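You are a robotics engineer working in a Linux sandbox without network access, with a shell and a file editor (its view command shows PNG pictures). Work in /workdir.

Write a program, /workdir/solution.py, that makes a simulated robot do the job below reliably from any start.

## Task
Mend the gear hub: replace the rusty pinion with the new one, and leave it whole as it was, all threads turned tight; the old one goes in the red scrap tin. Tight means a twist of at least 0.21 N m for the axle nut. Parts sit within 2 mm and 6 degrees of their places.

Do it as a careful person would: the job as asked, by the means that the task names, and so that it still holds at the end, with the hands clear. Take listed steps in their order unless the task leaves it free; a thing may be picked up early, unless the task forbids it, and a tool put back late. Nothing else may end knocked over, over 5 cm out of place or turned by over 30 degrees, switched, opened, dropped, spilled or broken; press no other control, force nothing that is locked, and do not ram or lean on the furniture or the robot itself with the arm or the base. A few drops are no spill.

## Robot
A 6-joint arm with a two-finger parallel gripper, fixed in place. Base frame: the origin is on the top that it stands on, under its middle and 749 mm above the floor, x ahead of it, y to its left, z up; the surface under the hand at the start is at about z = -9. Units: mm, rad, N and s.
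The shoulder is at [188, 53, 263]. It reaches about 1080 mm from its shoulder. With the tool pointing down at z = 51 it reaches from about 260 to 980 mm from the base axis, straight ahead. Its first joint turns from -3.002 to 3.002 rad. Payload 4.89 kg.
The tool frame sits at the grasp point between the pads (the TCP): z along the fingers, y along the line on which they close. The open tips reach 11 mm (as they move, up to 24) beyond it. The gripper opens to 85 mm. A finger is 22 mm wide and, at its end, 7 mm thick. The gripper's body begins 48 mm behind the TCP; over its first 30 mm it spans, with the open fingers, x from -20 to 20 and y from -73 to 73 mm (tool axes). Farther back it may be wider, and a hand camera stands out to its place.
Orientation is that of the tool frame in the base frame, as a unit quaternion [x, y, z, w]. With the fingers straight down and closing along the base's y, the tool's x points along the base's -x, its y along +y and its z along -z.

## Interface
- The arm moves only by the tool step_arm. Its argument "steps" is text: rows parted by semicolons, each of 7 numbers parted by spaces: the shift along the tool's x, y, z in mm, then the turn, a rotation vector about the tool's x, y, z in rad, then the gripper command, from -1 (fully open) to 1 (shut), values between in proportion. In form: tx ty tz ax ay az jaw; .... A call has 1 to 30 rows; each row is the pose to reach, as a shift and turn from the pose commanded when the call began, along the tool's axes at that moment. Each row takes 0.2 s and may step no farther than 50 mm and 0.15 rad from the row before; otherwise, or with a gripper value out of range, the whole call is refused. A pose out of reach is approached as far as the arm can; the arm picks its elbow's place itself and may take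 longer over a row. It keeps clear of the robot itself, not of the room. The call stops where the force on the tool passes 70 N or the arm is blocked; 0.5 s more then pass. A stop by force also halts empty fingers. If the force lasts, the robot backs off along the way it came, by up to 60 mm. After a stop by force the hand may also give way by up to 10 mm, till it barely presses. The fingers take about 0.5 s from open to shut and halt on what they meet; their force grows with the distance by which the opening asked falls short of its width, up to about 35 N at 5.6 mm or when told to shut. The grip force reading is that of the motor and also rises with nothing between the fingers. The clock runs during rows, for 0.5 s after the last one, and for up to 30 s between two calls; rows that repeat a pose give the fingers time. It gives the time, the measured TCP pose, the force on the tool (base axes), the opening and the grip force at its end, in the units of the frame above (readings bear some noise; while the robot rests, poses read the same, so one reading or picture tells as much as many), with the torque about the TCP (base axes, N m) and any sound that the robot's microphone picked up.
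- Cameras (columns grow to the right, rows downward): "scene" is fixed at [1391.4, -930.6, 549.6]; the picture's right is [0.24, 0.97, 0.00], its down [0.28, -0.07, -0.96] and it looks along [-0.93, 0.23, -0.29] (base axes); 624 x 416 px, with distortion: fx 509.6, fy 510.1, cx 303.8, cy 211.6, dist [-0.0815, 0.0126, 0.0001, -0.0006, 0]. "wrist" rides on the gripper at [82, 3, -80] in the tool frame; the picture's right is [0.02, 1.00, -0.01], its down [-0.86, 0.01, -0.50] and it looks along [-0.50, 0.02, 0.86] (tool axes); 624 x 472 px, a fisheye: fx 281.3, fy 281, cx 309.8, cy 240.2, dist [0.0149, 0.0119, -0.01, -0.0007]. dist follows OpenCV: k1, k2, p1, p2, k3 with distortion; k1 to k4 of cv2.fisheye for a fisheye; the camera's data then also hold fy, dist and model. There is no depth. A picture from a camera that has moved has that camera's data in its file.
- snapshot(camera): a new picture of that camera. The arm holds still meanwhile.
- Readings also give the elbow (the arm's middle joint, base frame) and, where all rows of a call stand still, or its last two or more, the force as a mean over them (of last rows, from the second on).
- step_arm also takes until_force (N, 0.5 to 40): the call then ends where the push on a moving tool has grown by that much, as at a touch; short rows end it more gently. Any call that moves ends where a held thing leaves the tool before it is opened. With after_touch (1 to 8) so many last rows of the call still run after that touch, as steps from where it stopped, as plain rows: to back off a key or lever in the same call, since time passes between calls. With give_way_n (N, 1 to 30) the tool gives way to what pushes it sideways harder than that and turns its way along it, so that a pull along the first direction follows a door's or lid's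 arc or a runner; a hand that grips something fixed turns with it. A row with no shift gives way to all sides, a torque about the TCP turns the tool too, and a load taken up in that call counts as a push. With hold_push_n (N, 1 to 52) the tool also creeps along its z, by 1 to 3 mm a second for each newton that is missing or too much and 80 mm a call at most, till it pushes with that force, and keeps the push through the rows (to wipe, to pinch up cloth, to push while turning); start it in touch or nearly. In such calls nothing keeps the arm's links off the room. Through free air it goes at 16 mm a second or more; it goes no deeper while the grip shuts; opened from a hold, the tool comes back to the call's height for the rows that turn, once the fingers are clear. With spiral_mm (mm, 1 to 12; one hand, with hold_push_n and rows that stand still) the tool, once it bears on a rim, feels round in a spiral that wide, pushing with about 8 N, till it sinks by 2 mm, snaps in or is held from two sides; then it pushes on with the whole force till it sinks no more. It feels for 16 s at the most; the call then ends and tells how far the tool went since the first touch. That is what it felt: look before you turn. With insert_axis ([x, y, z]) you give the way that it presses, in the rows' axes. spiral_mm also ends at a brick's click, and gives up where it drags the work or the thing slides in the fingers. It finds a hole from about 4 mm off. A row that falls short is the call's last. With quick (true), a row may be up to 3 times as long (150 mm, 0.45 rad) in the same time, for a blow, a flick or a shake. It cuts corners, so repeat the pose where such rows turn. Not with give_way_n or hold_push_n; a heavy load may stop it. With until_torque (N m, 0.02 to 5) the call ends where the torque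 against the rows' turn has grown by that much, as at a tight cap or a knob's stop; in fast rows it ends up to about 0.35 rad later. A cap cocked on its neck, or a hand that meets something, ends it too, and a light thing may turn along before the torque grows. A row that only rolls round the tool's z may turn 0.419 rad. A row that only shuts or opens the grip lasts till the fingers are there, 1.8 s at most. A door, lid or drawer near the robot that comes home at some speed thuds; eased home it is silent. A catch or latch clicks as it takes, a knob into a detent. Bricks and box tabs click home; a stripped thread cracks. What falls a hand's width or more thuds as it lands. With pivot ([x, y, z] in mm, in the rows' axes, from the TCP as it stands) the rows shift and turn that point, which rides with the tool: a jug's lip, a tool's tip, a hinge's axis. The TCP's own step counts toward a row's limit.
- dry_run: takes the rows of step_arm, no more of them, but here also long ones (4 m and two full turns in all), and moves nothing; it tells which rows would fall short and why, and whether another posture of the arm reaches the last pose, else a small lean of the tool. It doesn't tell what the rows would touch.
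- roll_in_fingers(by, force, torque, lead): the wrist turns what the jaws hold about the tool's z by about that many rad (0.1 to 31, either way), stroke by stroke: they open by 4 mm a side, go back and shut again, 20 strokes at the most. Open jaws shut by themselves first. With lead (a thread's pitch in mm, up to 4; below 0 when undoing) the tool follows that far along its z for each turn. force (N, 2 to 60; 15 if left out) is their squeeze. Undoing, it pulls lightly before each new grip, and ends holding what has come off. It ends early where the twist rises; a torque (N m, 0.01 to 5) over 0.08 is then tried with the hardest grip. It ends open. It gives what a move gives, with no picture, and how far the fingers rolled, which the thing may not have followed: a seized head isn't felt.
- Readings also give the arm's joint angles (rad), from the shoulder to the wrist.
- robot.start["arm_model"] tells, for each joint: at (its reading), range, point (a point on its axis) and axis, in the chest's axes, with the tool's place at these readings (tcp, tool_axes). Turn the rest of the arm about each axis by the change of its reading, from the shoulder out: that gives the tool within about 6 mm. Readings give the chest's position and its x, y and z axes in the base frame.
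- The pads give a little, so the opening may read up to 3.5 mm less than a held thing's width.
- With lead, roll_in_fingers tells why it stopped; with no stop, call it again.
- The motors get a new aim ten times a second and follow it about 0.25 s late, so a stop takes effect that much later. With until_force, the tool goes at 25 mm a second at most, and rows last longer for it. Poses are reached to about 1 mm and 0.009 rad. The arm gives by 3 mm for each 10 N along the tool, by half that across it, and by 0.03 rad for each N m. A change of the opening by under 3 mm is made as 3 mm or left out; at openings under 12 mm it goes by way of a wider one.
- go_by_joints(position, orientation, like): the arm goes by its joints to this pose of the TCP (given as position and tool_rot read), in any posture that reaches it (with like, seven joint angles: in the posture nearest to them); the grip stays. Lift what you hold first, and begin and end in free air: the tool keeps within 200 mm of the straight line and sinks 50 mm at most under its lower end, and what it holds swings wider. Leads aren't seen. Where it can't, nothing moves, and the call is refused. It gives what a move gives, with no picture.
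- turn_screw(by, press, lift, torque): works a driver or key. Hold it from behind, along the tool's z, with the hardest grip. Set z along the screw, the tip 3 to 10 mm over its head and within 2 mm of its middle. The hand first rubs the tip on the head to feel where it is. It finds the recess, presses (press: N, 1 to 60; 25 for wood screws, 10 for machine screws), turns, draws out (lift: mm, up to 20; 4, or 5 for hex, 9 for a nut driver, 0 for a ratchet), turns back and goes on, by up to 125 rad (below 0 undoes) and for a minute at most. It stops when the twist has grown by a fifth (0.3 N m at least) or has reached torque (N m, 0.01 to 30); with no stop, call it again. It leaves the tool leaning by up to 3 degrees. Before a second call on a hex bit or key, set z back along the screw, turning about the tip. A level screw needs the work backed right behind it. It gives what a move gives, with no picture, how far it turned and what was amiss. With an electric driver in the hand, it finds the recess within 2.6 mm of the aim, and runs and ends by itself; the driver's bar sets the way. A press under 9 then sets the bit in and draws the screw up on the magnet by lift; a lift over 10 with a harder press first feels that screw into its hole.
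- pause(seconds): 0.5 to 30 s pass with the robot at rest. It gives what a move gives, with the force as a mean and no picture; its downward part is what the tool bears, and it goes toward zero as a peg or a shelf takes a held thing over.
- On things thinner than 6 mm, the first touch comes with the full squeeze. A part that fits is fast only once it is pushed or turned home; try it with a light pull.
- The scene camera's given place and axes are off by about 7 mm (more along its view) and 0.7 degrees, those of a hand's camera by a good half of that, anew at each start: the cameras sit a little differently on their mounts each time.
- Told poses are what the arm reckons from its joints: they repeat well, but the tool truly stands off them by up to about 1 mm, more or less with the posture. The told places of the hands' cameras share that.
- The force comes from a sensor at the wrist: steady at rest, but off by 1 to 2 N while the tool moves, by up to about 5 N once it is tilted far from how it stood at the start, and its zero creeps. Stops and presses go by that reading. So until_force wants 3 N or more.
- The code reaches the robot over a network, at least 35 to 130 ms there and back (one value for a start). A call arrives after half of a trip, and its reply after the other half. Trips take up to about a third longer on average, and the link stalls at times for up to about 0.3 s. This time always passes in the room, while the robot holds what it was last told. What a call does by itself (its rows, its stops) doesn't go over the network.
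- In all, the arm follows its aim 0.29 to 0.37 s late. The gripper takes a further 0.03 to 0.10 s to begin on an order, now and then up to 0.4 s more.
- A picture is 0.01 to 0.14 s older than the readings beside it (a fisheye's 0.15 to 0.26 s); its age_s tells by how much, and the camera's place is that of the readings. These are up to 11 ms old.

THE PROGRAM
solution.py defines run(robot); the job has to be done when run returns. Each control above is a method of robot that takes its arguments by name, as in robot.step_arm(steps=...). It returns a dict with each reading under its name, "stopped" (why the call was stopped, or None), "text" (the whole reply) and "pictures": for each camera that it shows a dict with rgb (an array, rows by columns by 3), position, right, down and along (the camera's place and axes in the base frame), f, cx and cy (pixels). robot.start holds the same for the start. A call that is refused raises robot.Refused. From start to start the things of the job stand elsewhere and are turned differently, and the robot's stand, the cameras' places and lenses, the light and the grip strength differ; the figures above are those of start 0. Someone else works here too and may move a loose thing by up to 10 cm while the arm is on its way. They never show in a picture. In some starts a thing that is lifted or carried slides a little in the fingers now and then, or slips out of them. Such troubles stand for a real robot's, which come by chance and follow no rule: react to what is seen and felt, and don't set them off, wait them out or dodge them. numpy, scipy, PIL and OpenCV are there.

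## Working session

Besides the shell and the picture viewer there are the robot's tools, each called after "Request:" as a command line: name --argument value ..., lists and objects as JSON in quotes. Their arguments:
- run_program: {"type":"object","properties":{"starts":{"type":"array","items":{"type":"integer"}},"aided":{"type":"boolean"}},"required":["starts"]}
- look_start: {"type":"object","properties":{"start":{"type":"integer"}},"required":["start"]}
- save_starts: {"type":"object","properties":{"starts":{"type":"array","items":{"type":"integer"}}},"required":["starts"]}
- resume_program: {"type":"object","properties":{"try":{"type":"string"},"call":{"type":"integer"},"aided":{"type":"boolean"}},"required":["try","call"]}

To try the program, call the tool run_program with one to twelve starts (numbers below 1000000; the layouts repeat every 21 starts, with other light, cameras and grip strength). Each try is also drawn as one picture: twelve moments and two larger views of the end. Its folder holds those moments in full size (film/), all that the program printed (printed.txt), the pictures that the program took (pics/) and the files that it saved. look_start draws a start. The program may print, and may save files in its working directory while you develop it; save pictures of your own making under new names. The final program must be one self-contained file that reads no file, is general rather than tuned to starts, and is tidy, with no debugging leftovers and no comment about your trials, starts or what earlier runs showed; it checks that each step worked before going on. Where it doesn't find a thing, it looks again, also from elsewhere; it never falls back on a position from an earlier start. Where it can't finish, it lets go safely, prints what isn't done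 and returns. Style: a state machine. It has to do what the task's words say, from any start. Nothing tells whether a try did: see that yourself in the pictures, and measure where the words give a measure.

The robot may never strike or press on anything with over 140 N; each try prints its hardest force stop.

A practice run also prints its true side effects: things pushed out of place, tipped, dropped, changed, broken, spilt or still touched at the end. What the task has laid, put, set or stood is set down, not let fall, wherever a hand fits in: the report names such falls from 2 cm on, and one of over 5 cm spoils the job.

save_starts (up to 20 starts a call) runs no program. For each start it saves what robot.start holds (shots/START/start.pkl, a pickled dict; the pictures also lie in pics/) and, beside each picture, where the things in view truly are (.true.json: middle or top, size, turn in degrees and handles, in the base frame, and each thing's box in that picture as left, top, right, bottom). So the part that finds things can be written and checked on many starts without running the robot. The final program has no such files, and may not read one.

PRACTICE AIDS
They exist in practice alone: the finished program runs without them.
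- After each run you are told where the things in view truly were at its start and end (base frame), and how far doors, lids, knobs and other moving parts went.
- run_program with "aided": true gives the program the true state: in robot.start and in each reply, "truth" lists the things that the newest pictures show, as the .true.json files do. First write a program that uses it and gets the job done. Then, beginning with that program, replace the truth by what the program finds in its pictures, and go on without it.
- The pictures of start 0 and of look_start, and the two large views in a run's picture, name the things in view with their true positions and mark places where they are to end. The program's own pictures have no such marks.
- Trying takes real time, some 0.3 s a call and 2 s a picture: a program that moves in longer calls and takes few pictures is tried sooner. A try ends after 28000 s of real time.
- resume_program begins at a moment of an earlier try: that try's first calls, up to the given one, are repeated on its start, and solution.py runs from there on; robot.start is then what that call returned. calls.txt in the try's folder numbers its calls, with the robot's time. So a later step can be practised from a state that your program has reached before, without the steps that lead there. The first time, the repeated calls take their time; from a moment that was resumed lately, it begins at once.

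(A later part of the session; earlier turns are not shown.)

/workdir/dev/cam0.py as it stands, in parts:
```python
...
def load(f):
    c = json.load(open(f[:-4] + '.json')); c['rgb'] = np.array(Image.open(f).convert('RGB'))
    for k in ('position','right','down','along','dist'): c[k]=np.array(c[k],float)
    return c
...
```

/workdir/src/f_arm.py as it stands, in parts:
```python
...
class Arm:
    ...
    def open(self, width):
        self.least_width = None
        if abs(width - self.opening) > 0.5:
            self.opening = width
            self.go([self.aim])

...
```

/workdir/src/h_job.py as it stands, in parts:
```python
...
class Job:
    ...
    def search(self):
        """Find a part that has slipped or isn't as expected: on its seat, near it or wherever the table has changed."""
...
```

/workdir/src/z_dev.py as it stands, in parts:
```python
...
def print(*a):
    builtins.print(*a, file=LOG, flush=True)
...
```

View /workdir/runs/026_start121/film.png

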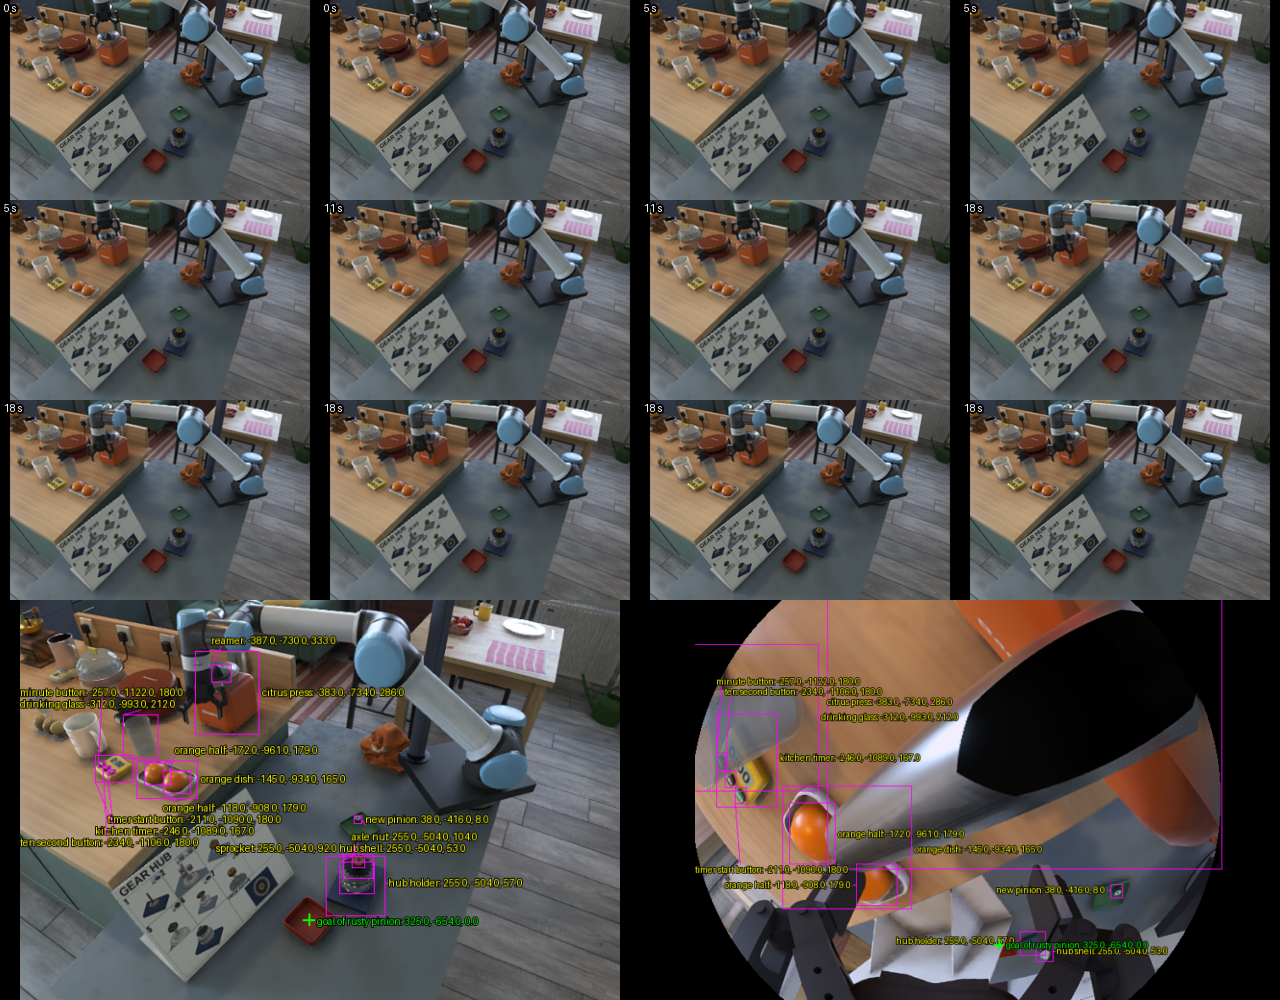

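```bash
cd /workdir/src && cat b_kin.py e_survey.py
```

```text
# flip: +1 or -1, the side to which the wrist is bent; width: that of an unusual grip to be taken there
Pose = namedtuple("Pose", "p R flip width", defaults=[None])

COLUMN = np.array([60.0, 0.0, 263.0])
SIDE, UPPER_ARM, FOREARM, WRIST, HAND = 134.0, 425.0, 392.0, 100.0, 242.0
JOINT_RANGE = np.array([[-2.9, -1.6, 0.15, -1.12, -2.9, -3.1], [2.9, 1.9, 2.78, 4.7, 2.9, 3.1]])
STAND_PLATE = np.array([[-125.0, -206.0, 62.0], [141.0, 123.0, 100.0]])
STAND_POLE = np.array([-87.0, -168.0])
COUNTER, OVERHANG = 165.0, 55.0
HAND_BALLS = np.array([[0, 0, -242, 60], [0, 0, -160, 48], [0, 0, -104, 58], [84, 3, -102, 26],
                       [0, 45, -62, 32], [0, -45, -62, 32], [0, 20, 7, 25], [0, -20, 7, 25.0]])


def facing(heading, lean=0.0):
    """Tool down with the camera on the side of heading; a lean over 0 tips its rear that way."""
    return Rotation.from_euler("ZYX", [heading, lean, math.pi]).as_matrix()


def heading_of(R):
    return math.atan2(R[1, 1], R[0, 1]) + math.pi / 2


def lean_of(R):
    return math.asin(-R[2, 0])


def shifted(pose, by):
    return pose._replace(p=pose.p + by)


def rolled(pose, angle):
    return pose._replace(R=pose.R @ Rotation.from_rotvec(angle * UP).as_matrix())


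def wrist_frame(p, z, flip):
    """Joints 1 and 5, the wrist's middle from the column and the axis of joint 5."""
    middle = p - HAND * z - COLUMN
    q1 = bearing(middle) - math.asin(min(1, SIDE / math.hypot(*middle[:2])))
    left = unit(q1 + math.pi / 2)
    q5 = math.acos(z @ left) * flip
    return q1, q5, middle, np.cross(left, z) / math.sin(q5)


def with_roll(p, z, q6, flip):
    """The pose with this tool axis and this angle of the last joint."""
    x = wrist_frame(p, z, flip)[3]
    return rolled(Pose(p, np.column_stack([x, np.cross(z, x), z]), flip), q6)


def joints_of(pose):
    x, _, z = pose.R.T
    q1, q5, middle, axis = wrist_frame(pose.p, z, pose.flip)
    end = middle + WRIST * axis
    out, rise = end @ unit(q1), end[2]
    bend = (out ** 2 + rise ** 2 - UPPER_ARM ** 2 - FOREARM ** 2) / (2 * UPPER_ARM * FOREARM)
    q3 = math.acos(max(-1, min(1, bend)))
    q2 = math.atan2(out, rise) - math.atan2(FOREARM * math.sin(q3), UPPER_ARM + FOREARM * math.cos(q3))
    q4 = wrap(q2 + q3 - math.atan2(axis[2], -axis @ unit(q1)) - 1.8) + 1.8
    return np.array([q1, q2, q3, q4, q5, math.atan2(x @ np.cross(z, axis), x @ axis)])


def skeleton(q):
    """The shoulder's axis, the elbow, the forearm's end and the tool's pose at these joints."""
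    ahead, left = unit(q[0]), unit(q[0] + math.pi / 2)

    def pitched(angle):
        return ahead * math.sin(angle) + UP * math.cos(angle)

    elbow = COLUMN + UPPER_ARM * pitched(q[1])
    end = elbow + FOREARM * pitched(q[1] + q[2])
    axis = pitched(q[1] + q[2] - q[3] - math.pi / 2)
    z = left * math.cos(q[4]) + np.cross(axis, left) * math.sin(q[4])
    tool = Pose(end + SIDE * left - WRIST * axis + HAND * z,
                np.column_stack([axis, np.cross(z, axis), z]), np.sign(q[4]))
    return left, elbow, end, rolled(tool, q[5])


def to_segment(points, a, b):
    t = np.clip((points - a) @ (b - a) / ((b - a) @ (b - a)), 0, 1)
    return np.linalg.norm(points - a - np.outer(t, b - a), axis=1)


def to_stand(points):
    """Distances to the robot's plate and column."""
    plate = np.linalg.norm(points - points.clip(*STAND_PLATE), axis=1)
    return np.minimum(plate, to_segment(points, at_height(COLUMN, 100), COLUMN + 8 * UP) - 78)


class Surroundings:
    """What the arm has to keep clear of."""

    def __init__(self):
        self.table = 0.0
        self.fixed = self.rim = None
        self.posts = {}  # name: (foot, radius, height) of each upright thing on the table

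    def room(self, q, ignoring=(), load=()):
        """The least clearance in mm at these joints; load holds points carried in the tool's frame."""
        left, elbow, end, tool = skeleton(q)
        hand, girth = tool.p + HAND_BALLS[:, :3] @ tool.R.T, HAND_BALLS[:, 3]
        upper_arm, forearm = np.linspace(COLUMN, elbow, 6)[2:] + 138 * left, np.linspace(elbow, end, 6)
        gaps = [400 * (q - JOINT_RANGE[0]), 400 * (JOINT_RANGE[1] - q),
                to_stand(hand) - girth, to_stand(end[None]) - 69,
                to_segment(hand, COLUMN, COLUMN + 142 * left) - 76 - girth,
                to_segment(hand, COLUMN + 138 * left, elbow + 138 * left) - 55 - girth,
                np.linalg.norm(hand[:, :2] - STAND_POLE, axis=1) - 50 - girth,
                np.linalg.norm(upper_arm[:, :2] - STAND_POLE, axis=1) - 106,
                np.linalg.norm(forearm[:, :2] - STAND_POLE, axis=1) - 86]
        bulk = np.vstack([hand[:-2], upper_arm, forearm, end + SIDE * left])
        size = np.r_[girth[:-2], [50] * 9, 70, 70]
        gaps.append(bulk[:, 2] - size - self.table)
        tips = tool.p + np.vstack([[0, 25, 12], [0, -25, 12], *load]) @ tool.R.T
        bulk, size = np.vstack([bulk, tips]), np.r_[size, 12, 12, np.zeros(len(load))]
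        if self.fixed is not None:
            gaps.append(self.fixed.query(bulk, distance_upper_bound=170)[0] - size - 15)
        if self.rim is not None:  # a counter may stand beyond the table's rim
            inside = -(bulk[:, :2] @ self.rim[:, :2].T + self.rim[:, 2]).max(1) - OVERHANG
            gaps.append((np.hypot(inside.clip(0), (bulk[:, 2] - self.table - COUNTER).clip(0)) - size).clip(6))
        for name, (foot, radius, height) in self.posts.items():
            if name not in ignoring:
                beside = np.linalg.norm((bulk - foot)[:, :2], axis=1) - radius
                above = bulk[:, 2] - foot[2] - height
                gaps.append(np.hypot(beside.clip(0), above.clip(0)) + np.maximum(beside, above).clip(None, 0) - size)
        return np.concatenate(gaps).min()


def between(start, goal, share, out=0.0, z=None):
    """A pose part way from start to goal round the robot's column, moved outward and to the height z."""
    def polar(pose):
        x, y, _ = pose.p - COLUMN
        return np.r_[math.hypot(x, y), math.atan2(y, x), pose.p[2], joints_of(pose)[5], pose.R[:, 2]]

    radius, azimuth, height, q6, *axis = (1 - share) * polar(start) + share * polar(goal)
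    place = at_height(COLUMN + (radius + out) * unit(azimuth), height if z is None else z)
    return with_roll(place, axis / np.linalg.norm(axis), q6, goal.flip)


def sweep(start, goal):
    """Poses from start to goal, each within a row of the one before."""
    count = 1
    while True:
        poses = [between(start, goal, share) for share in np.linspace(0, 1, count + 1)]
        excess = max(max(np.linalg.norm(a.p - b.p) / 30, Rotation.from_matrix(a.R.T @ b.R).magnitude() / 0.14)
                     for a, b in zip(poses, poses[1:]))
        if excess <= 1 or count > 300:
            return poses[1:] if excess > 1e-3 else []
        count = math.ceil(count * excess)


def line(start, by, step):
    """Poses along a straight shift, step mm apart at most."""
    count = max(1, math.ceil(np.linalg.norm(by) / step))
    return [shifted(start, by * (k + 1) / count) for k in range(count)]


def tinted(image, grey, colour):
    """Which pixels have this colour, judged against the table's grey."""
    r, g, b = np.moveaxis((image + 8) / (grey + 8), -1, 0)
    return {"blue": (b > 1.45 * r) & (b > 1.2 * g),
            "red": (r > 1.75 * g) & (r * b > 1.4 * g * g),
            "green": (g > 1.2 * r) & (g > 1.22 * b),
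            "rust": (r > 1.55 * b) & (r > 1.35 * g) & (r < 2.05 * g),
            "brass": (r > 1.8 * b) & (g > 1.5 * b) & (r > g)}[colour].astype(np.float32)


def disc_mean(mask, radius):
    n = 2 * round(radius) + 1
    disc = cv2.getStructuringElement(cv2.MORPH_ELLIPSE, (n, n)).astype(np.float32)
    return cv2.filter2D(mask, -1, disc / disc.sum())


def patchiness(mask, radius):
    """High in the middle of a patch of this radius that has nothing like it around."""
    around = (2.25 * disc_mean(mask, 1.95 * radius) - disc_mean(mask, 1.3 * radius)) / 1.25
    return disc_mean(mask, radius) - 3 * around


def find_nut(pictures, middle, half):
    """Roughly where a brass nut stands high over a blue holder, or None."""
    cell = 4.0
    low, high = (level_grid(at_height(middle, z), half, cell) for z in (8, 112))
    base, crown = mosaic(pictures, low), mosaic(pictures, high)
    grey = np.median(base[base.any(-1)], axis=0)
    score = (patchiness(tinted(base, grey, "blue"), 85 / cell).clip(0)
             * patchiness(tinted(crown, grey, "brass"), 16 / cell).clip(0))
    print('nut score %.2f' % score.max())  #DEV
    return high.reshape(-1, 3)[score.argmax()] if score.max() > 0.02 else None


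def find_tray(pictures, middle, half, grey, colour):
    """The corners of the tin or the dish on the level plane through middle, or None."""
    cell = 3.0
    grid = level_grid(middle, half, cell)
    mask = cv2.morphologyEx(tinted(mosaic(pictures, grid), grey, colour), cv2.MORPH_OPEN, np.ones((3, 3)))
    score = patchiness(mask, 62 / cell)
    print(colour, 'score %.2f' % score.max())  #DEV
    if score.max() < {"red": 0.25, "green": 0.05}[colour]:
        return None
    points = grid[mask > 0]
    points = points[np.linalg.norm(points - grid.reshape(-1, 3)[score.argmax()], axis=1) < 85]
    return cv2.boxPoints(cv2.minAreaRect(np.float32(points[:, :2])))


def holder_outline(pictures, middle, grey):
    """The corners of the holder's blue plate, from its middle."""
    grid = level_grid(middle, 105, 2.0)
    mask = cv2.morphologyEx(tinted(mosaic(pictures, grid), grey, "blue"), cv2.MORPH_OPEN, np.ones((3, 3)))
    points = np.vstack([grid[mask > 0] - middle, [55 * unit(k) for k in range(7)]])
    return cv2.boxPoints(cv2.minAreaRect(np.float32(points[np.linalg.norm(points, axis=1) < 105, :2])))


def bare_table(pictures, hub):
    """A grid on the table and, for each point, how far the even, empty top reaches around it."""
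    cell = 2.5
    grid = level_grid(hub, 520, cell)
    shade = cv2.GaussianBlur(np.log(mosaic(pictures, grid) + 8), (0, 0), 1.5)
    slopes = np.array(np.gradient(shade, cell, axis=(0, 1)))
    light = np.linalg.norm(slopes.mean(-1), axis=0)
    hue = np.linalg.norm(slopes - slopes.mean(-1, keepdims=True), axis=(0, 3))
    labels = ndimage.label(ndimage.binary_opening(light + 3 * hue < 0.011, iterations=6))[0]
    beside = labels[(abs(np.linalg.norm(grid - hub, axis=-1) - 125) < 10) & (labels > 0)]
    even = np.isin(labels, np.flatnonzero(np.bincount(beside) > 0.1 * len(beside)))
    return grid, ndimage.distance_transform_edt(np.pad(even, 1))[1:-1, 1:-1] * cell


def table_rim(points):
    """The sides of the outline round these points and the robot's plate, as lines with outward normals."""
    plate = list(product(*(STAND_PLATE[:, :2] + [[-OVERHANG], [OVERHANG]]).T))
    return ConvexHull(np.vstack([points[:, :2], plate])).equations


def is_bare(picture, spot, radius, held, girth):
    """Whether the picture shows only even table within radius of spot, beside a thing of this girth at held."""
    grid = level_grid(spot, radius + 8, 1.0)
    shade = np.log(picture.colours(grid) + 20)
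    detail = np.linalg.norm(cv2.GaussianBlur(shade, (0, 0), 1) - cv2.GaussianBlur(shade, (0, 0), 3), axis=-1)
    rays = grid - picture.place
    beside = np.linalg.norm(np.cross(rays, held - picture.place), axis=-1) > girth * np.linalg.norm(rays, axis=-1)
    print('detail', detail[beside & picture.shows(grid) & (np.linalg.norm(grid - spot, axis=-1) < radius)].max(initial=0).round(2))  #DEV
    return (detail[beside & picture.shows(grid) & (np.linalg.norm(grid - spot, axis=-1) < radius)] < 0.25).all()


def changed_places(before, after, hub, taken):
    """Where things have come or gone between two like sets of pictures, off the taken posts; the plainest first."""
    grid = level_grid(hub + 10 * UP, 560, 2.0)
    gaps = []
    for old, new in zip(before, after):
        gap = cv2.GaussianBlur(np.log((new.colours(grid) + 20) / (old.colours(grid) + 20)), (0, 0), 1.0)
        shown = old.shows(grid) & new.shows(grid)
        gap = np.linalg.norm(gap - np.median(gap[shown], axis=0), axis=-1)
        gaps.append(cv2.GaussianBlur(gap * shown, (0, 0), 1.5))
    change = np.sort(gaps, axis=0)[len(gaps) // 2]
    for foot, radius, _ in taken:
        change[np.linalg.norm((grid - foot)[..., :2], axis=-1) < radius + 12] = 0
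    labels, count = ndimage.label(change > 0.16)
    index = np.arange(count) + 1
    weights = ndimage.sum(change - 0.16, labels, index)
    return [at_height(np.average(grid[labels == k], 0, change[labels == k] - 0.16), hub[2])
            for k in index[np.argsort(-weights)][:4] if weights[k - 1] > 1]


def standing_points(picture, others, table):
    """Points well above the table and the area of each, from the picture's patches as two others see them."""
    a, b = np.meshgrid(np.linspace(-1.05, 1.05, 280), np.linspace(-0.8, 0.7, 200))
    t = np.hypot(a, b)
    rays = np.dstack([a * np.sin(t) / t, b * np.sin(t) / t, np.cos(t)]) @ picture.axes.T

    def patches(view, points):
        grey = view.colours(points).mean(-1)
        mean = cv2.blur(grey, (7, 7))
        return grey, mean, np.sqrt(abs(cv2.blur(grey * grey, (7, 7)) - mean ** 2) + 1)

    grey, mean, spread = patches(picture, picture.place + 500 * rays)
    ranges = 1 / np.linspace(1 / 1400, 1 / 170, 64)
    likeness = np.ones((len(ranges), *grey.shape), np.float32)
    for layer, distance in zip(likeness, ranges):
        for other in others:
            g, m, s = patches(other, picture.place + distance * rays)
            np.minimum(layer, (cv2.blur(grey * g, (7, 7)) - mean * m) / (spread * s), out=layer)
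    best = likeness.argmax(0)
    rival = np.where(abs(np.arange(len(ranges))[:, None, None] - best) > 2, likeness, -1).max(0)
    points = picture.place + ranges[best][..., None] * rays
    sure = (likeness.max(0) > np.maximum(0.75, rival + 0.15)) & (spread > 6) & (ranges[best] < 850)
    for view in [picture, *others]:
        sure &= view.shows(points)
    sure &= points[..., 2] > table + 45
    return np.c_[points[sure], (0.0075 * ranges[best][sure]) ** 2]


def leaflet_face(points, hub):
    """Points all over the leaflet, a board that leans back by 30 degrees, from some points on it."""
    slope, width, height = math.tan(math.pi / 6), 420, 265
    x, y, h = (points - hub).T

    def board(angle):
        depth = x * math.cos(angle) + y * math.sin(angle) - slope * h
        votes, bins = np.histogram(depth, np.arange(-300, 700, 4))
        foot = bins[ndimage.gaussian_filter1d(votes * 1.0, 1.5).argmax()] + 2
        return np.exp(-((depth - foot) / 8) ** 2).sum(), angle, foot, abs(depth - foot) < 8

    _, angle, foot, on = max(map(board, np.radians(np.arange(360))), key=lambda b: b[0])
    along = unit(angle + math.pi / 2)
    places = np.sort((points[on] - hub) @ along)
    places = max(np.split(places, np.flatnonzero(np.diff(places) > 120) + 1), key=len)
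    print('leaflet', len(places), np.degrees(angle) - 90, foot, places[[0, -1]].round())  #DEV
    if len(places) < 60:
        return np.zeros((0, 3))
    away = np.sign(places.mean())
    near = np.percentile(places * away, 1) - 10
    return np.array([hub + (foot + slope * z) * unit(angle) + away * (near + w) * along + z * UP
                     for z in np.linspace(0, height, 18) for w in np.linspace(0, width, 24)])


def obstacles(pictures, hub):
    """A search tree of points that fill the leaflet and whatever else stands tall around the hub."""
    found = np.vstack([standing_points(pictures[k - 1], [pictures[k - 2], pictures[k]], hub[2])
                       for k in range(len(pictures))])
    cells, index = np.unique((found[:, :3] / 8).round() * 8, axis=0, return_inverse=True)
    area = np.bincount(index.ravel(), found[:, 3])
    backing = np.array([area[near].sum() for near in KDTree(cells).query_ball_point(cells, 25)])
    foreign = (to_stand(cells) > 30) & (np.linalg.norm((cells - hub)[:, :2], axis=1) > 90)
    beyond_arm = np.linalg.norm((cells - COLUMN)[:, :2], axis=1) > 280
    tops = np.vstack([leaflet_face(cells[foreign & (backing > 100)], hub), cells[foreign & beyond_arm & (backing > 400)]])
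    filled = [at_height(top, z) for top in tops for z in np.arange(top[2], hub[2], -20)]
    return KDTree(filled) if filled else None
```

```bash
cd /workdir/src && cat f_arm.py g_pilot.py c_pic.py d_match.py
```

```text
class Trouble(Exception):
    """A step didn't work."""


class NoRoom(Trouble):
    """The arm can't get to a place."""


class Slipped(Trouble):
    """The held part has left the fingers."""


class Arm:
    """The robot's controls, in terms of poses in the base frame."""

    def __init__(self, robot):
        self.robot = robot
        self.mount = np.zeros(6)
        self.least_width = None
        self.read(robot.start)
        self.aim, self.opening = self.pose, self.width

    def read(self, reply):
        self.pose = Pose(np.array(reply["position"], float), Rotation.from_quat(reply["tool_rot"]).as_matrix(),
                         np.sign(reply["joint angles"][5]))
        self.roll = reply["joint angles"][6]
        self.lift = reply["wrist_force"][2]
        self.twist = reply["torque"][2]
        self.width = reply["width"]
        self.reply = reply  #DEV

    def rows(self, poses):
        """The poses as rows from the present aim; turns run on past half a circle."""
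        rows, turn = [], np.zeros(3)
        for pose in poses:
            short = Rotation.from_matrix(self.aim.R.T @ pose.R).as_rotvec()
            long = short * (1 - 2 * math.pi / max(np.linalg.norm(short), 1e-12))
            turn = min(short, long, key=lambda v: np.linalg.norm(v - turn))
            row = [*self.aim.R.T @ (pose.p - self.aim.p), *turn, max(-1, 1 - self.opening / 42.5)]
            rows.append(" ".join(f"{v:.4f}" for v in row))
        return ";".join(rows)

    def reaches(self, poses):
        return not self.robot.dry_run(steps=self.rows(poses)).get("would fall short")

    def follow(self, poses, **options):
        """Go through the poses; tell whether something stopped the move."""
        for first in range(0, len(poses), 30):
            part = poses[first:first + 30]
            reply = self.robot.step_arm(steps=self.rows(part), **options)
            self.read(reply)
            short = "out of reach" in reply["text"]
            stopped = bool(reply["stopped"])
            self.aim = self.pose if stopped or short or "hold_push_n" in options else part[-1]
            dev_move(self, len(part), options)  #DEV
            if self.least_width and (self.width < self.least_width or "left the tool" in (reply["stopped"] or "")):
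                raise Slipped("the part left the fingers")
            if short:
                raise NoRoom("a pose is out of reach")
            if stopped:
                return True
        return False

    def go(self, poses):
        if self.follow(poses):
            raise Trouble("the arm met something on its way")

    def shift(self, by, step=20):
        self.go(line(self.aim, by, step))

    def probe(self, by, step=1.0, force=4):
        """A slow shift that ends at a touch; tell whether it did."""
        return self.follow(line(self.aim, by, step), until_force=force)

    def settle(self, goal):
        """Trim the aim until the tool truly stands at goal."""
        for _ in range(3):
            miss, slant = goal.p - self.pose.p, goal.R @ self.pose.R.T
            if apart(goal.p, self.pose.p) < 0.45 and abs(miss[2]) < 0.8 and Rotation.from_matrix(slant).magnitude() < 0.008:
                break
            self.go([Pose(self.aim.p + miss, slant @ self.aim.R, goal.flip)])

    def open(self, width):
        self.least_width = None
        if abs(width - self.opening) > 0.5:
            self.opening = width
            self.go([self.aim])

    def shut(self, width):
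        """Grip a thing of this width."""
        self.opening = 0
        self.go([self.aim])
        if abs(self.width - width) > max(3.5, 0.09 * width):
            raise Trouble(f"the fingers closed to {self.width:.0f} mm, not to {width:.0f} mm")
        self.least_width = width - 7

    def swing(self, goal):
        """Change the arm's posture."""
        reply = self.robot.go_by_joints(position=list(goal.p), orientation=list(Rotation.from_matrix(goal.R).as_quat()),
                                        like=list(np.insert(joints_of(goal), 2, 0)))
        self.read(reply)
        self.aim = self.pose
        dev_move(self, 0, 'swing')  #DEV
        if self.pose.flip != goal.flip:
            raise Trouble("the wrist didn't swing over")

    def picture(self):
        time.sleep(0.3)
        reply = self.robot.snapshot(camera="wrist")
        picture = Picture(reply["pictures"]["wrist"], self.pose, self.width).correct(self.mount)
        dev_picture(self, picture, reply)  #DEV
        return picture


HEADINGS = np.arange(12) * math.pi / 6
FLIPS = (1, -1)


class Pilot:
    """Chooses among poses and takes the arm there, clear of everything."""

    def __init__(self, arm):
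        self.arm = arm
        self.world = Surroundings()
        self.load = []
        self.chance = np.random.default_rng(0)
        self.unrest = 0
        self.eye = arm.pose.R.T @ (arm.robot.start["pictures"]["wrist"]["position"] - arm.pose.p)

    def room(self, poses, ignoring=()):
        return min(self.world.room(joints_of(pose), ignoring, self.load) for pose in poses)

    def whim(self, shape=None):
        """A random cost that grows with the unrest, so that a choice that keeps failing isn't repeated."""
        return self.chance.uniform(0, self.unrest, shape)

    def ranked(self, options, ignoring=()):
        """Of options (penalty, poses), the lists of poses that are clear, the best first."""
        rated = []
        for penalty, poses in options:
            swings = poses[0].flip != self.arm.pose.flip
            room = 0 if swings and len(self.load) else self.room(poses, ignoring)
            if room > 4:
                effort = 3 * abs(joints_of(poses[0])[5] - self.arm.roll) + 70 * swings + 40 * (room < 7)
                rated.append((penalty + effort + self.whim() - 2 * min(room, 30), poses))
        if not rated:
            raise NoRoom("no clear pose reaches the place")
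        return [poses for _, poses in sorted(rated, key=lambda r: r[0])]

    def way_out(self, shifts):
        """The first of these shifts that keeps clear of the robot and the room, or else the clearest."""
        return max(shifts, key=lambda by: min(5, self.room(line(self.arm.aim, by, 20), self.world.posts)))

    def route(self, start, goal):
        """A short, clear way: straight, or by corners that lie higher up or farther out from the column."""
        wanted, top = min(14, self.room([start, goal]) - 3), max(start.p[2], goal.p[2])
        corners = [[between(start, goal, share if start.p[2] == top else 1 - share, 0, top)] for share in (0, 0.3, 0.55, 0.75)]
        corners += [[between(start, goal, share, out, top + rise) for share in (0, 1)]
                    for rise, out in sorted(product((0, 40, 90, 150, 220), (0, 60, 130)), key=sum)]
        for stops in corners:
            poses = [pose for a, b in zip([start] + stops, stops + [goal]) for pose in sweep(a, b)] or [goal]
            if self.whim() < 50 and all(self.room([pose]) >= wanted for pose in poses):
                return poses
        return self.detour(start, goal, min(wanted, 10))

    def detour(self, start, goal, wanted):
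        """A clear way round random corners, grown from both ends until they meet."""
        trees, rolls = ([[start]], [[goal]]), sorted(joints_of(pose)[5] for pose in (start, goal))
        for _ in range(300):
            share, out, z, q6, *slant = self.chance.uniform([-0.1, -60, 60, rolls[0] - 0.7, -0.3, -0.3],
                                                            [1.1, 220, 360, rolls[1] + 0.7, 0.3, 0.3])
            axis = np.r_[slant, -1] / math.hypot(*slant, 1)
            corner, arrived = with_roll(between(start, goal, share, out, z).p, axis, np.clip(q6, -3, 3), goal.flip), 0
            for tree in trees:
                way = min(tree, key=lambda way: np.linalg.norm(way[-1].p - corner.p) + 5 * len(way))
                poses = sweep(way[-1], corner)
                tree.append(way + list(takewhile(lambda pose: self.room([pose]) >= wanted, poses)))
                arrived += len(tree[-1]) == len(way + poses)
            if arrived == 2:
                return trees[0][-1][1:] + trees[1][-1][-2::-1]
        raise NoRoom("no clear way leads to the place")

    def travel(self, goal):
        if goal.flip != self.arm.pose.flip:
            self.swing_wrist(goal)
        self.arm.go(self.route(self.arm.aim, goal))

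    def swing_wrist(self, goal):
        """With an empty hand, bend the wrist to its other side, at a place with room for the swing."""
        swings = []
        for radius, azimuth, z, q6 in product((330, 400), np.arange(-1.5, 1.6, 0.25), (200, 235), (-1.57, 1.57)):
            before = with_roll(at_height(COLUMN + radius * unit(azimuth), z), -UP, q6, -goal.flip)
            way = np.linspace(joints_of(before), joints_of(before._replace(flip=goal.flip)), 13)
            rooms = [self.world.room(q) for q in way]
            if min(rooms) > 12:
                swings.append((0.1 * apart(before.p, self.arm.pose.p) + self.whim() - min(rooms[2:-2] + [90]), before))
        for _, before in sorted(swings, key=lambda swing: swing[0])[:3]:
            with suppress(NoRoom, self.arm.robot.Refused):
                self.travel(before)
                return self.arm.swing(before._replace(flip=goal.flip))
        raise NoRoom("no room to swing the wrist over")

    def approach(self, options, ignoring=()):
        """Of options (penalty, poses), go to the first pose of the best; give its last."""
        for poses in self.ranked(options, ignoring)[:4]:
            hover, goal = poses[0], poses[-1]
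            with suppress(NoRoom):
                self.travel(hover)
                if goal is hover or self.arm.reaches(line(hover, goal.p - hover.p, 25)):
                    return goal
        raise NoRoom("the arm can't reach the place")

    def views(self, point, distances, slant=0.05):
        """Pictures of a point from above, one for each distance, each from another side."""
        used = []
        for distance in distances:
            options = []
            for flip, heading, lean, farther in product(FLIPS, HEADINGS, (0, -0.35, -0.7), (0, 30, 65)):
                R = facing(heading, lean)
                sight = R @ [-slant, 0, 1] * (distance + farther)
                hidden = max(0, 30 - to_stand(np.linspace(point - sight, point, 12)).min())
                stale = sum(30 * max(0, 1 - abs(wrap(heading - h)) * len(distances) / 6.2) for h in used)
                options.append((2 * hidden + stale - 70 * lean + farther / 4, [Pose(point - sight - R @ self.eye, R, flip)]))
            used.append(heading_of(self.approach(options).R))
            yield self.arm.picture()

    def picture_from(self, pose):
        self.travel(pose)
        return self.arm.picture()

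    def look_round(self, middle, heights):
        """Pictures all round from above middle, one at each of the heights."""
        rolls = (np.arange(len(heights)) - (len(heights) - 1) / 2) * 2 * math.pi / len(heights)
        return [self.picture_from(with_roll(at_height(middle, z), -UP, q6, 1))
                for z, q6 in zip(heights, rolls * (1 if self.arm.roll < 0 else -1))]


class Picture:
    """A picture with the pose and lens of its camera, and the hand as it stood."""

    def __init__(self, data, hand=None, opening=85.0):
        self.rgb = data["rgb"].astype(np.float32)
        self.lens = data
        self.hand, self.opening = hand, opening
        self.place = self.told_place = np.array(data["position"], float)
        self.axes = self.told_axes = np.column_stack([data["right"], data["down"], data["along"]])

    def correct(self, mount):
        """Apply a shift and turn (tool axes) of the camera on its bracket."""
        R = self.hand.R
        self.place = self.told_place + R @ mount[:3]
        self.axes = R @ Rotation.from_rotvec(mount[3:]).as_matrix() @ R.T @ self.told_axes
        return self

    def project(self, points):
        x, y, z = np.moveaxis((points - self.place) @ self.axes, -1, 0)
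        k = self.lens["dist"]
        r = np.hypot(x, y) + 1e-6
        t = np.arctan2(r, z)
        if self.lens["model"] == "fisheye":
            t2 = t * t
            bent = np.where(t < 1.1, t * (1 + t2 * (k[0] + t2 * (k[1] + t2 * (k[2] + t2 * k[3])))), 9)
        else:
            a = np.tan(np.minimum(t, 0.8))
            bent = np.where(t < 0.8, a * (1 + a * a * (k[0] + a * a * k[1])), 9)
        return np.stack([self.lens["f"] * x * bent / r + self.lens["cx"],
                         self.lens["fy"] * y * bent / r + self.lens["cy"]], -1)

    def colours(self, points):
        """Colours at a two-dimensional array of points."""
        uv = self.project(points).astype(np.float32)
        return cv2.remap(self.rgb, uv, None, cv2.INTER_CUBIC, borderMode=cv2.BORDER_REPLICATE).clip(0, 255)

    def shows(self, points):
        """Which points lie in the frame and not behind the hand."""
        uv = self.project(points)
        seen = ((uv > 1) & (uv < np.array(self.rgb.shape[1::-1]) - 2)).all(-1)
        if self.hand is None:
            return seen
        eye = self.hand.R.T @ (self.place - self.hand.p)
        dx, dy, dz = np.moveaxis((points - self.place) @ self.hand.R, -1, 0)
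        for face in (-13, 13):
            t = (face - eye[0]) / np.minimum(dx, -1e-3)
            out = abs(eye[1] + t * dy) - self.opening / 2
            back = tip_length(self.opening) - (eye[2] + t * dz)
            finger = (back > -5) & (out > -5 - np.maximum(0, back - 35)) & (out < 14 + 0.5 * back)
            seen &= ~finger & (eye[2] + t * dz > -42)
        return seen


def level_grid(middle, half, cell):
    """Points of a level square; rows run along y, columns along x."""
    steps = np.arange(-round(half / cell), round(half / cell) + 1) * cell
    x, y = np.meshgrid(steps, steps)
    return np.dstack([x, y, 0 * x]) + middle


def mosaic(pictures, grid):
    """The median colour that the pictures give each point; black where none shows it."""
    seen = np.array([p.shows(grid) for p in pictures])
    layers = np.sort(np.where(seen[..., None], [p.colours(grid) for p in pictures], np.inf), axis=0)
    count = seen.sum(0)[None, ..., None]
    low, high = (np.take_along_axis(layers, k, 0)[0] for k in (np.maximum(count - 1, 0) // 2, count // 2))
    return np.where(count[0] > 0, (low + high) / 2, 0).astype(np.float32)


Rim = namedtuple("Rim", "height radius teeth depth", defaults=(0, 0.0))
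Sighting = namedtuple("Sighting", "score foot phase scale")


def by_score(found):
    return found.score


def edges_of(shade, cell):
    """The edges in a blurred image: doubled direction, of length 1 on the locally strongest edge."""
    along_y, along_x = np.gradient(shade, cell, axis=(0, 1))
    energy = (along_x ** 2 + along_y ** 2).sum(-1)
    strongest = cv2.GaussianBlur(ndimage.maximum_filter(energy, round(1.6 / cell) * 2 + 1), (0, 0), 0.5 / cell)
    return ((along_x + 1j * along_y) ** 2).sum(-1) / (strongest + 0.02)


def edge_field(picture, middle, half, cell):
    """The edges that the picture shows on a level square."""
    grid = level_grid(middle, half, cell)
    return edges_of(cv2.GaussianBlur(np.sqrt(picture.colours(grid) + 30), (0, 0), 0.55 / cell), cell) * picture.shows(grid)


def outline(rim, phase, scale):
    """Points of a rim as complex numbers, and their doubled normals."""
    angle = np.linspace(0, 2 * math.pi, 216, endpoint=False)
    radius = rim.radius + np.interp(abs(wrap(rim.teeth * angle)), [0.6, 2.2], [rim.depth, -rim.depth])
    points = scale * radius * np.exp(1j * (angle + phase))
    tangent = np.roll(points, -1) - np.roll(points, 1)
    return points, -(tangent / abs(tangent)) ** 2


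def match(picture, rims, foot, reach, scales, taken=()):
    """The best place for an upright part with these rims, within reach of foot and off the taken posts."""
    cell = 0.8
    half = reach + max(scales) * max(r.radius + r.depth for r in rims) + 2
    teeth = max(r.teeth for r in rims)
    fields = [edge_field(picture, foot + UP * r.height * np.mean(scales), half, cell) for r in rims]
    grid = level_grid(foot, half, cell)
    outside = np.linalg.norm(grid - foot, axis=-1) > reach
    for other, radius, _ in taken:
        outside |= np.linalg.norm((grid - other)[..., :2], axis=-1) < radius
    peaks = []
    for scale in scales:
        for phase in np.arange(6) * math.pi / (3 * teeth) if teeth else [0.0]:
            total = 0
            for rim, field in zip(rims, fields):
                points, normals = outline(rim, phase, scale / cell)
                n = math.ceil(abs(points).max())
                kernel = np.zeros((2 * n + 1, 2 * n + 1), np.complex64)
                np.add.at(kernel, (points.imag.round().astype(int) + n, points.real.round().astype(int) + n), normals)
                total += sum(cv2.filter2D(np.float32(f(field)), -1, f(kernel)) for f in (np.real, np.imag))
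            total[outside] = -np.inf
            best = np.unravel_index(total.argmax(), total.shape)
            peaks.append(Sighting(total[best], grid[best], phase, scale))
    return refine(picture, rims, max(peaks, key=by_score), len(scales) > 1)


def refine(picture, rims, rough, free_scale):
    """Slide, turn and, if allowed, grow the rims until they lie on the edges."""
    cell = 0.3
    fields = [edge_field(picture, rough.foot + UP * r.height * rough.scale, 1.05 * rough.scale * r.radius + 5, cell)
              for r in rims]

    def varied(v):
        return rough.foot + [v[0], v[1], 0], rough.phase + 0.05 * v[2], rough.scale + 0.03 * v[3] * free_scale

    def misfit(v):
        fits = []
        for rim, field in zip(rims, fields):
            points, normals = outline(rim, *varied(v)[1:])
            at = np.array([points.imag + v[1], points.real + v[0]]) / cell + len(field) // 2
            fits.append((ndimage.map_coordinates(field, at, order=1) * normals.conj()).real.mean())
        return -np.mean(fits)

    simplex = np.vstack([np.zeros(4), 0.4 * np.eye(4)])
    best = minimize(misfit, np.zeros(4), method="Nelder-Mead",
                    options=dict(initial_simplex=simplex, xatol=np.inf, fatol=1e-4))
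    return Sighting(-best.fun, *varied(best.x))


def calibrate(pictures, rim, top):
    """From views of one level circle near top: the camera's mount, the circle's middle and its scale."""
    mount, scales, reach = np.zeros(6), np.arange(0.88, 1.25, 0.05), 25
    flat = [rim._replace(height=0)]
    compass = np.array([unit(k * math.pi / 2) for k in range(4)])
    for _ in range(2):
        views = []
        for picture in pictures:
            seen = match(picture.correct(mount), flat, top, reach, scales)
            if seen.score > 0.4:
                rays = seen.foot + seen.scale * rim.radius * compass - picture.place
                views.append((picture, rays @ picture.axes, np.linalg.norm(rays[0]) / 1500))

        def misses(v):
            out = [v[:3] / 4, v[3:6] / 0.008]
            for picture, rays, blur in views:
                rays = rays @ picture.correct(v[:6]).axes.T
                hits = picture.place + rays * (v[8] - picture.place[2]) / rays[:, 2:]
                out.append((np.linalg.norm(hits - v[6:9], axis=1) - v[9] * rim.radius) / blur)
            return np.concatenate(out)

        if len(views) < 0.7 * len(pictures):
            return None
        fit = least_squares(misses, np.r_[mount, top, np.mean(scales)], loss="soft_l1", x_scale="jac")
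        mount, top, scale = fit.x[:6], fit.x[6:9], fit.x[9]
        scales, reach = [scale - 0.01, scale + 0.01], 4
    print(len(views), np.percentile(abs(fit.fun[6:]),[50,90,100]).round(2))  #DEV
    return (mount, top, scale) if np.percentile(abs(fit.fun), 80) < 3 else None
```

```bash
cd /workdir; tail -22 runs/026_start121/log.txt | cut -c1-330; cat runs/026_start121/pics/000_wrist.json; echo; cat runs/026_start121/pics/000_scene.json; echo; python3 - <<'E'
import glob,json,re
seen={}
for f in sorted(glob.glob('runs/*_start*/pics/000_wrist.json'))+glob.glob('shots/*/pics/000_wrist.json'):
    s=int(re.search(r'(?:start|shots/)(\d+)',f).group(1))
    j=json.load(open(f)); seen[s]=j
for s in sorted(seen,key=lambda s:(s%21,s)):
    j=seen[s]; print(s%21,s,j.get('position'),j.get('along'))
E
```

```text
    . 14 n3  p[-228.3 -741.   414.5] e[0. 0. 0.] r0 h179 F[0.0, -0.1, 0.6] T0.0 w85.2 q6 -2.10  SHORT out of reach, approached as far as the arm can: row 2 (row 2: the arm would meet the robot's body; short by 27.0 mm and 0.0 rad)
joints allow a turn about the tool's z of: [5.061, -0.873]
chest positi
find_hub: a pose is out of reach
== back_off
== find_hub
    . 15 n3  p[-228.3 -741.   414.5] e[0. 0. 0.] r0 h179 F[-0.1, 0.1, 1.0] T0.0 w85.2 q6 -2.10  SHORT out of reach, approached as far as the arm can: row 2 (row 2: the arm would meet the robot's body; short by 27.0 mm and 0.0 rad)
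joints allow a turn about the tool's z of: [5.061, -0.873]
chest positi
find_hub: a pose is out of reach
== back_off
== find_hub
    . 16 n2  p[-228.3 -741.   414.5] e[0. 0. 0.] r0 h179 F[-0.2, 0.2, 0.6] T0.0 w85.2 q6 -2.10  SHORT out of reach, approached as far as the arm can: row 1 (row 1: the arm would meet the robot's body; short by 27.0 mm and 0.0 rad)
joints allow a turn about the tool's z of: [5.061, -0.873]
chest positi
find_hub: a pose is out of reach
== back_off
== find_hub
    . 18 n18  p[-250.5 -797.4  273.7] e[0. 0. 0.] r0 h-178 F[0.8, -0.1, 1.5] T-0.03 w85.2 q6 -2.18 row 8: the force on the tool passed its limit at 7
find_hub: the arm met something on its way
== give_up
Not done: the whole job
{"position": [-303.9, -736.1, 531.7], "right": [-0.0415, 0.9986, -0.0325], "down": [0.9268, 0.0507, 0.3722], "along": [0.3733, -0.0146, -0.9276], "f": 281.2, "cx": 307.6, "cy": 234.4, "fy": 280.9, "dist": [-0.0046, 0.0066, -0.007, -0.0], "model": "fisheye", "age_s": 0.167}
{"position": [830.0, -780.4, 928.4], "right": [0.3227, 0.9465, 0.0], "down": [0.6736, -0.2297, -0.7025], "along": [-0.6649, 0.2267, -0.7117], "f": 431.3, "cx": 318.6, "cy": 215.8, "fy": 430.5, "dist": [-0.1318, 0.0417, 0.0011, 0.002, 0], "model": "radial", "age_s": 0.12}
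0 0 [287.4, -392.8, 418.3] [0.5008, 0.0164, -0.8654]
0 21 [236.3, -346.5, 472.6] [0.3506, 0.0015, -0.9366]
0 105 [516.8, -46.2, 431.2] [0.3592, -0.0239, -0.933]
1 1 [228.1, -301.5, 447.6] [0.3959, -0.0119, -0.9183]
1 22 [530.6, 68.4, 371.4] [0.3797, 0.0621, -0.923]
1 43 [327.6, -208.3, 434.9] [0.4475, -0.0132, -0.8942]
1 106 [362.8, 37.9, 378.4] [0.3575, -0.0003, -0.9339]
1 127 [358.9, -11.3, 360.7] [0.4998, 0.0132, -0.8661]
2 2 [396.1, -416.3, 485.2] [0.3951, 0.0224, -0.9183]
2 107 [433.3, -107.0, 451.7] [0.4858, -0.0263, -0.8736]
3 3 [397.9, 291.4, 447.0] [0.4267, 0.0225, -0.9041]
3 24 [381.2, 200.7, 430.7] [0.4753, 0.0393, -0.8789]
3 45 [353.8, -213.4, 456.1] [0.4974, 0.0052, -0.8675]
3 66 [397.3, 358.1, 439.7] [0.4767, 0.0662, -0.8766]
3 108 [334.1, -239.8, 441.3] [0.3806, 0.0086, -0.9247]
3 129 [324.2, 314.9, 448.8] [0.4803, -0.0606, -0.875]
4 4 [385.0, 276.8, 352.0] [0.4069, -0.0367, -0.9127]
4 109 [132.7, 494.0, 436.2] [0.4737, -0.0554, -0.8789]
5 5 [553.2, 79.1, 340.7] [0.4542, 0.0576, -0.889]
5 26 [363.4, -371.9, 349.2] [0.3532, 0.0614, -0.9335]
5 110 [360.3, -87.0, 387.2] [0.3767, -0.0168, -0.9262]
6 6 [107.1, -390.3, 471.5] [0.3879, 0.0408, -0.9208]
6 111 [51.2, -472.2, 419.0] [0.4081, 0.0097, -0.9129]
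6 132 [355.3, -59.1, 391.4] [0.3842, 0.0226, -0.923]
7 7 [-175.1, -773.7, 390.1] [0.4808, 0.0612, -0.8747]
7 112 [106.5, -604.6, 352.3] [0.4477, 0.0278, -0.8938]
8 8 [233.0, -359.0, 373.6] [0.5002, 0.0652, -0.8634]
8 29 [-55.6, -626.3, 364.9] [0.4053, -0.0287, -0.9137]
8 50 [105.7, -515.2, 388.0] [0.3678, -0.0037, -0.9299]
8 113 [360.8, -285.9, 345.4] [0.4423, -0.0693, -0.8942]
9 9 [273.7, 423.1, 439.4] [0.5012, -0.0275, -0.8649]
9 114 [-202.0, 433.5, 463.0] [0.4252, -0.0527, -0.9036]
10 10 [292.1, -253.2, 422.7] [0.492, 0.0256, -0.8703]
10 31 [526.5, -177.1, 437.7] [0.3593, -0.0569, -0.9315]
10 115 [22.7, -427.0, 394.3] [0.3572, -0.0415, -0.9331]
11 11 [479.1, -67.4, 424.6] [0.4942, -0.0121, -0.8693]
11 32 [236.5, -554.0, 405.5] [0.4629, -0.0014, -0.8864]
11 53 [545.0, 149.1, 401.9] [0.4171, 0.0626, -0.9067]
11 74 [472.9, -28.4, 410.1] [0.3956, -0.0305, -0.918]
11 116 [409.4, 19.5, 381.5] [0.4499, -0.0369, -0.8923]
11 137 [522.8, -87.8, 426.0] [0.3818, 0.0369, -0.9235]
12 12 [539.8, 104.9, 433.8] [0.4909, -0.0521, -0.8696]
12 33 [367.9, -162.8, 459.6] [0.4485, -0.0334, -0.8932]
12 117 [388.5, -444.0, 415.7] [0.4557, 0.013, -0.89]
13 13 [-249.1, -750.0, 391.8] [0.4206, 0.0594, -0.9053]
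13 118 [96.4, -501.7, 394.4] [0.3646, -0.0489, -0.9298]
14 14 [133.9, 417.2, 357.0] [0.3757, -0.0569, -0.925]
14 35 [-1.8, 463.2, 374.2] [0.3905, -0.0389, -0.9198]
14 119 [268.1, 303.9, 398.7] [0.4844, 0.0693, -0.8721]
15 15 [211.5, -340.6, 421.1] [0.3921, -0.0458, -0.9188]
15 120 [390.7, -335.4, 440.6] [0.5058, -0.0187, -0.8625]
16 16 [353.2, -159.9, 391.6] [0.4614, 0.0306, -0.8867]
16 37 [279.2, -364.9, 404.9] [0.4297, 0.0704, -0.9002]
16 121 [-303.9, -736.1, 531.7] [0.3733, -0.0146, -0.9276]
17 17 [438.7, 168.4, 424.0] [0.4455, 0.0675, -0.8927]
17 38 [280.1, 248.3, 449.3] [0.4922, 0.0592, -0.8685]
17 122 [76.6, 579.0, 424.5] [0.3837, 0.0133, -0.9234]
18 18 [312.6, 289.4, 413.2] [0.477, -0.0632, -0.8766]
18 123 [-131.7, 510.9, 452.2] [0.4302, -0.0249, -0.9024]
19 19 [255.1, -385.3, 430.3] [0.4227, -0.0467, -0.905]
19 40 [412.1, -65.2, 485.8] [0.3839, -0.0287, -0.9229]
19 61 [528.7, -3.0, 398.5] [0.4639, 0.0585, -0.884]
19 124 [359.6, 76.8, 434.9] [0.3642, 0.0322, -0.9308]
```

View /workdir/runs/026_start121/pics/000_scene.png

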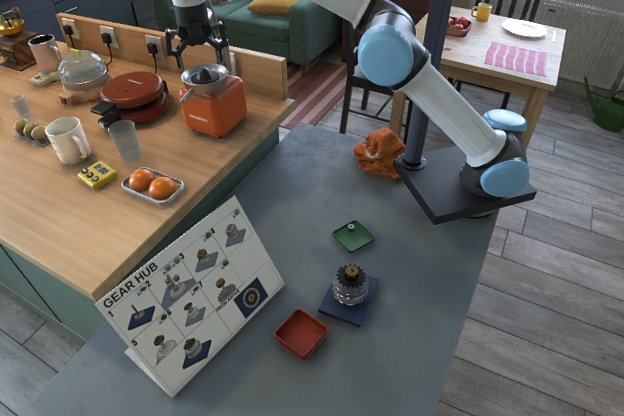

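View /workdir/runs/026_start121/pics/000_wrist.png

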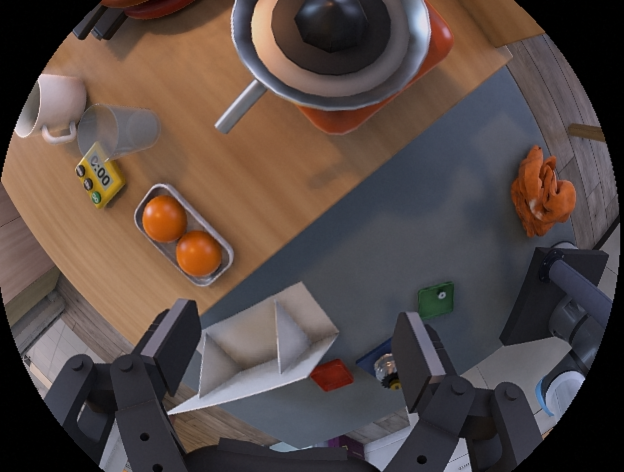

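Request:
save_starts --starts '[121,7,13,142,163,184,205,226,247,133,154,175,196,139,160,181,202,134,155,176]'

```text
shots/121: start.pkl, pics/000_scene.true.json, pics/000_wrist.true.json
shots/7: start.pkl, pics/000_scene.true.json, pics/000_wrist.true.json
shots/13: start.pkl, pics/000_scene.true.json, pics/000_wrist.true.json
shots/142: start.pkl, pics/000_scene.true.json, pics/000_wrist.true.json
shots/163: start.pkl, pics/000_scene.true.json, pics/000_wrist.true.json
shots/184: start.pkl, pics/000_scene.true.json, pics/000_wrist.true.json
shots/205: start.pkl, pics/000_scene.true.json, pics/000_wrist.true.json
shots/226: start.pkl, pics/000_scene.true.json, pics/000_wrist.true.json
shots/247: start.pkl, pics/000_scene.true.json, pics/000_wrist.true.json
shots/133: start.pkl, pics/000_scene.true.json, pics/000_wrist.true.json
shots/154: start.pkl, pics/000_scene.true.json, pics/000_wrist.true.json
shots/175: start.pkl, pics/000_scene.true.json, pics/000_wrist.true.json
shots/196: start.pkl, pics/000_scene.true.json, pics/000_wrist.true.json
shots/139: start.pkl, pics/000_scene.true.json, pics/000_wrist.true.json
shots/160: start.pkl, pics/000_scene.true.json, pics/000_wrist.true.json
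shots/181: start.pkl, pics/000_scene.true.json, pics/000_wrist.true.json
shots/202: start.pkl, pics/000_scene.true.json, pics/000_wrist.true.json
shots/134: start.pkl, pics/000_scene.true.json, pics/000_wrist.true.json
shots/155: start.pkl, pics/000_scene.true.json, pics/000_wrist.true.json
shots/176: start.pkl, pics/000_scene.true.json, pics/000_wrist.true.json
```

Request:
save_starts --starts '[1008,1009,1010,1011,1012,1013,1014,1015,1016,1017,1018,1019,1020,1021,1022,1023,1024,1025,1026,1027]'

```text
shots/1008: start.pkl, pics/000_scene.true.json, pics/000_wrist.true.json
shots/1009: start.pkl, pics/000_scene.true.json, pics/000_wrist.true.json
shots/1010: start.pkl, pics/000_scene.true.json, pics/000_wrist.true.json
shots/1011: start.pkl, pics/000_scene.true.json, pics/000_wrist.true.json
shots/1012: start.pkl, pics/000_scene.true.json, pics/000_wrist.true.json
shots/1013: start.pkl, pics/000_scene.true.json, pics/000_wrist.true.json
shots/1014: start.pkl, pics/000_scene.true.json, pics/000_wrist.true.json
shots/1015: start.pkl, pics/000_scene.true.json, pics/000_wrist.true.json
shots/1016: start.pkl, pics/000_scene.true.json, pics/000_wrist.true.json
shots/1017: start.pkl, pics/000_scene.true.json, pics/000_wrist.true.json
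shots/1018: start.pkl, pics/000_scene.true.json, pics/000_wrist.true.json
shots/1019: start.pkl, pics/000_scene.true.json, pics/000_wrist.true.json
shots/1020: start.pkl, pics/000_scene.true.json, pics/000_wrist.true.json
shots/1021: start.pkl, pics/000_scene.true.json, pics/000_wrist.true.json
shots/1022: start.pkl, pics/000_scene.true.json, pics/000_wrist.true.json
shots/1023: start.pkl, pics/000_scene.true.json, pics/000_wrist.true.json
shots/1024: start.pkl, pics/000_scene.true.json, pics/000_wrist.true.json
shots/1025: start.pkl, pics/000_scene.true.json, pics/000_wrist.true.json
shots/1026: start.pkl, pics/000_scene.true.json, pics/000_wrist.true.json
shots/1027: start.pkl, pics/000_scene.true.json, pics/000_wrist.true.json
```

Request:
save_starts --starts '[1029,1030,1031,1032,1033,1034,1035,1036,1037,1038,1039,1040,1041,1042,1043,1044,1045,1046,1047,1048]'

```text
shots/1029: start.pkl, pics/000_scene.true.json, pics/000_wrist.true.json
shots/1030: start.pkl, pics/000_scene.true.json, pics/000_wrist.true.json
shots/1031: start.pkl, pics/000_scene.true.json, pics/000_wrist.true.json
shots/1032: start.pkl, pics/000_scene.true.json, pics/000_wrist.true.json
shots/1033: start.pkl, pics/000_scene.true.json, pics/000_wrist.true.json
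shots/1034: start.pkl, pics/000_scene.true.json, pics/000_wrist.true.json
shots/1035: start.pkl, pics/000_scene.true.json, pics/000_wrist.true.json
shots/1036: start.pkl, pics/000_scene.true.json, pics/000_wrist.true.json
shots/1037: start.pkl, pics/000_scene.true.json, pics/000_wrist.true.json
shots/1038: start.pkl, pics/000_scene.true.json, pics/000_wrist.true.json
shots/1039: start.pkl, pics/000_scene.true.json, pics/000_wrist.true.json
shots/1040: start.pkl, pics/000_scene.true.json, pics/000_wrist.true.json
shots/1041: start.pkl, pics/000_scene.true.json, pics/000_wrist.true.json
shots/1042: start.pkl, pics/000_scene.true.json, pics/000_wrist.true.json
shots/1043: start.pkl, pics/000_scene.true.json, pics/000_wrist.true.json
shots/1044: start.pkl, pics/000_scene.true.json, pics/000_wrist.true.json
shots/1045: start.pkl, pics/000_scene.true.json, pics/000_wrist.true.json
shots/1046: start.pkl, pics/000_scene.true.json, pics/000_wrist.true.json
shots/1047: start.pkl, pics/000_scene.true.json, pics/000_wrist.true.json
shots/1048: start.pkl, pics/000_scene.true.json, pics/000_wrist.true.json
```

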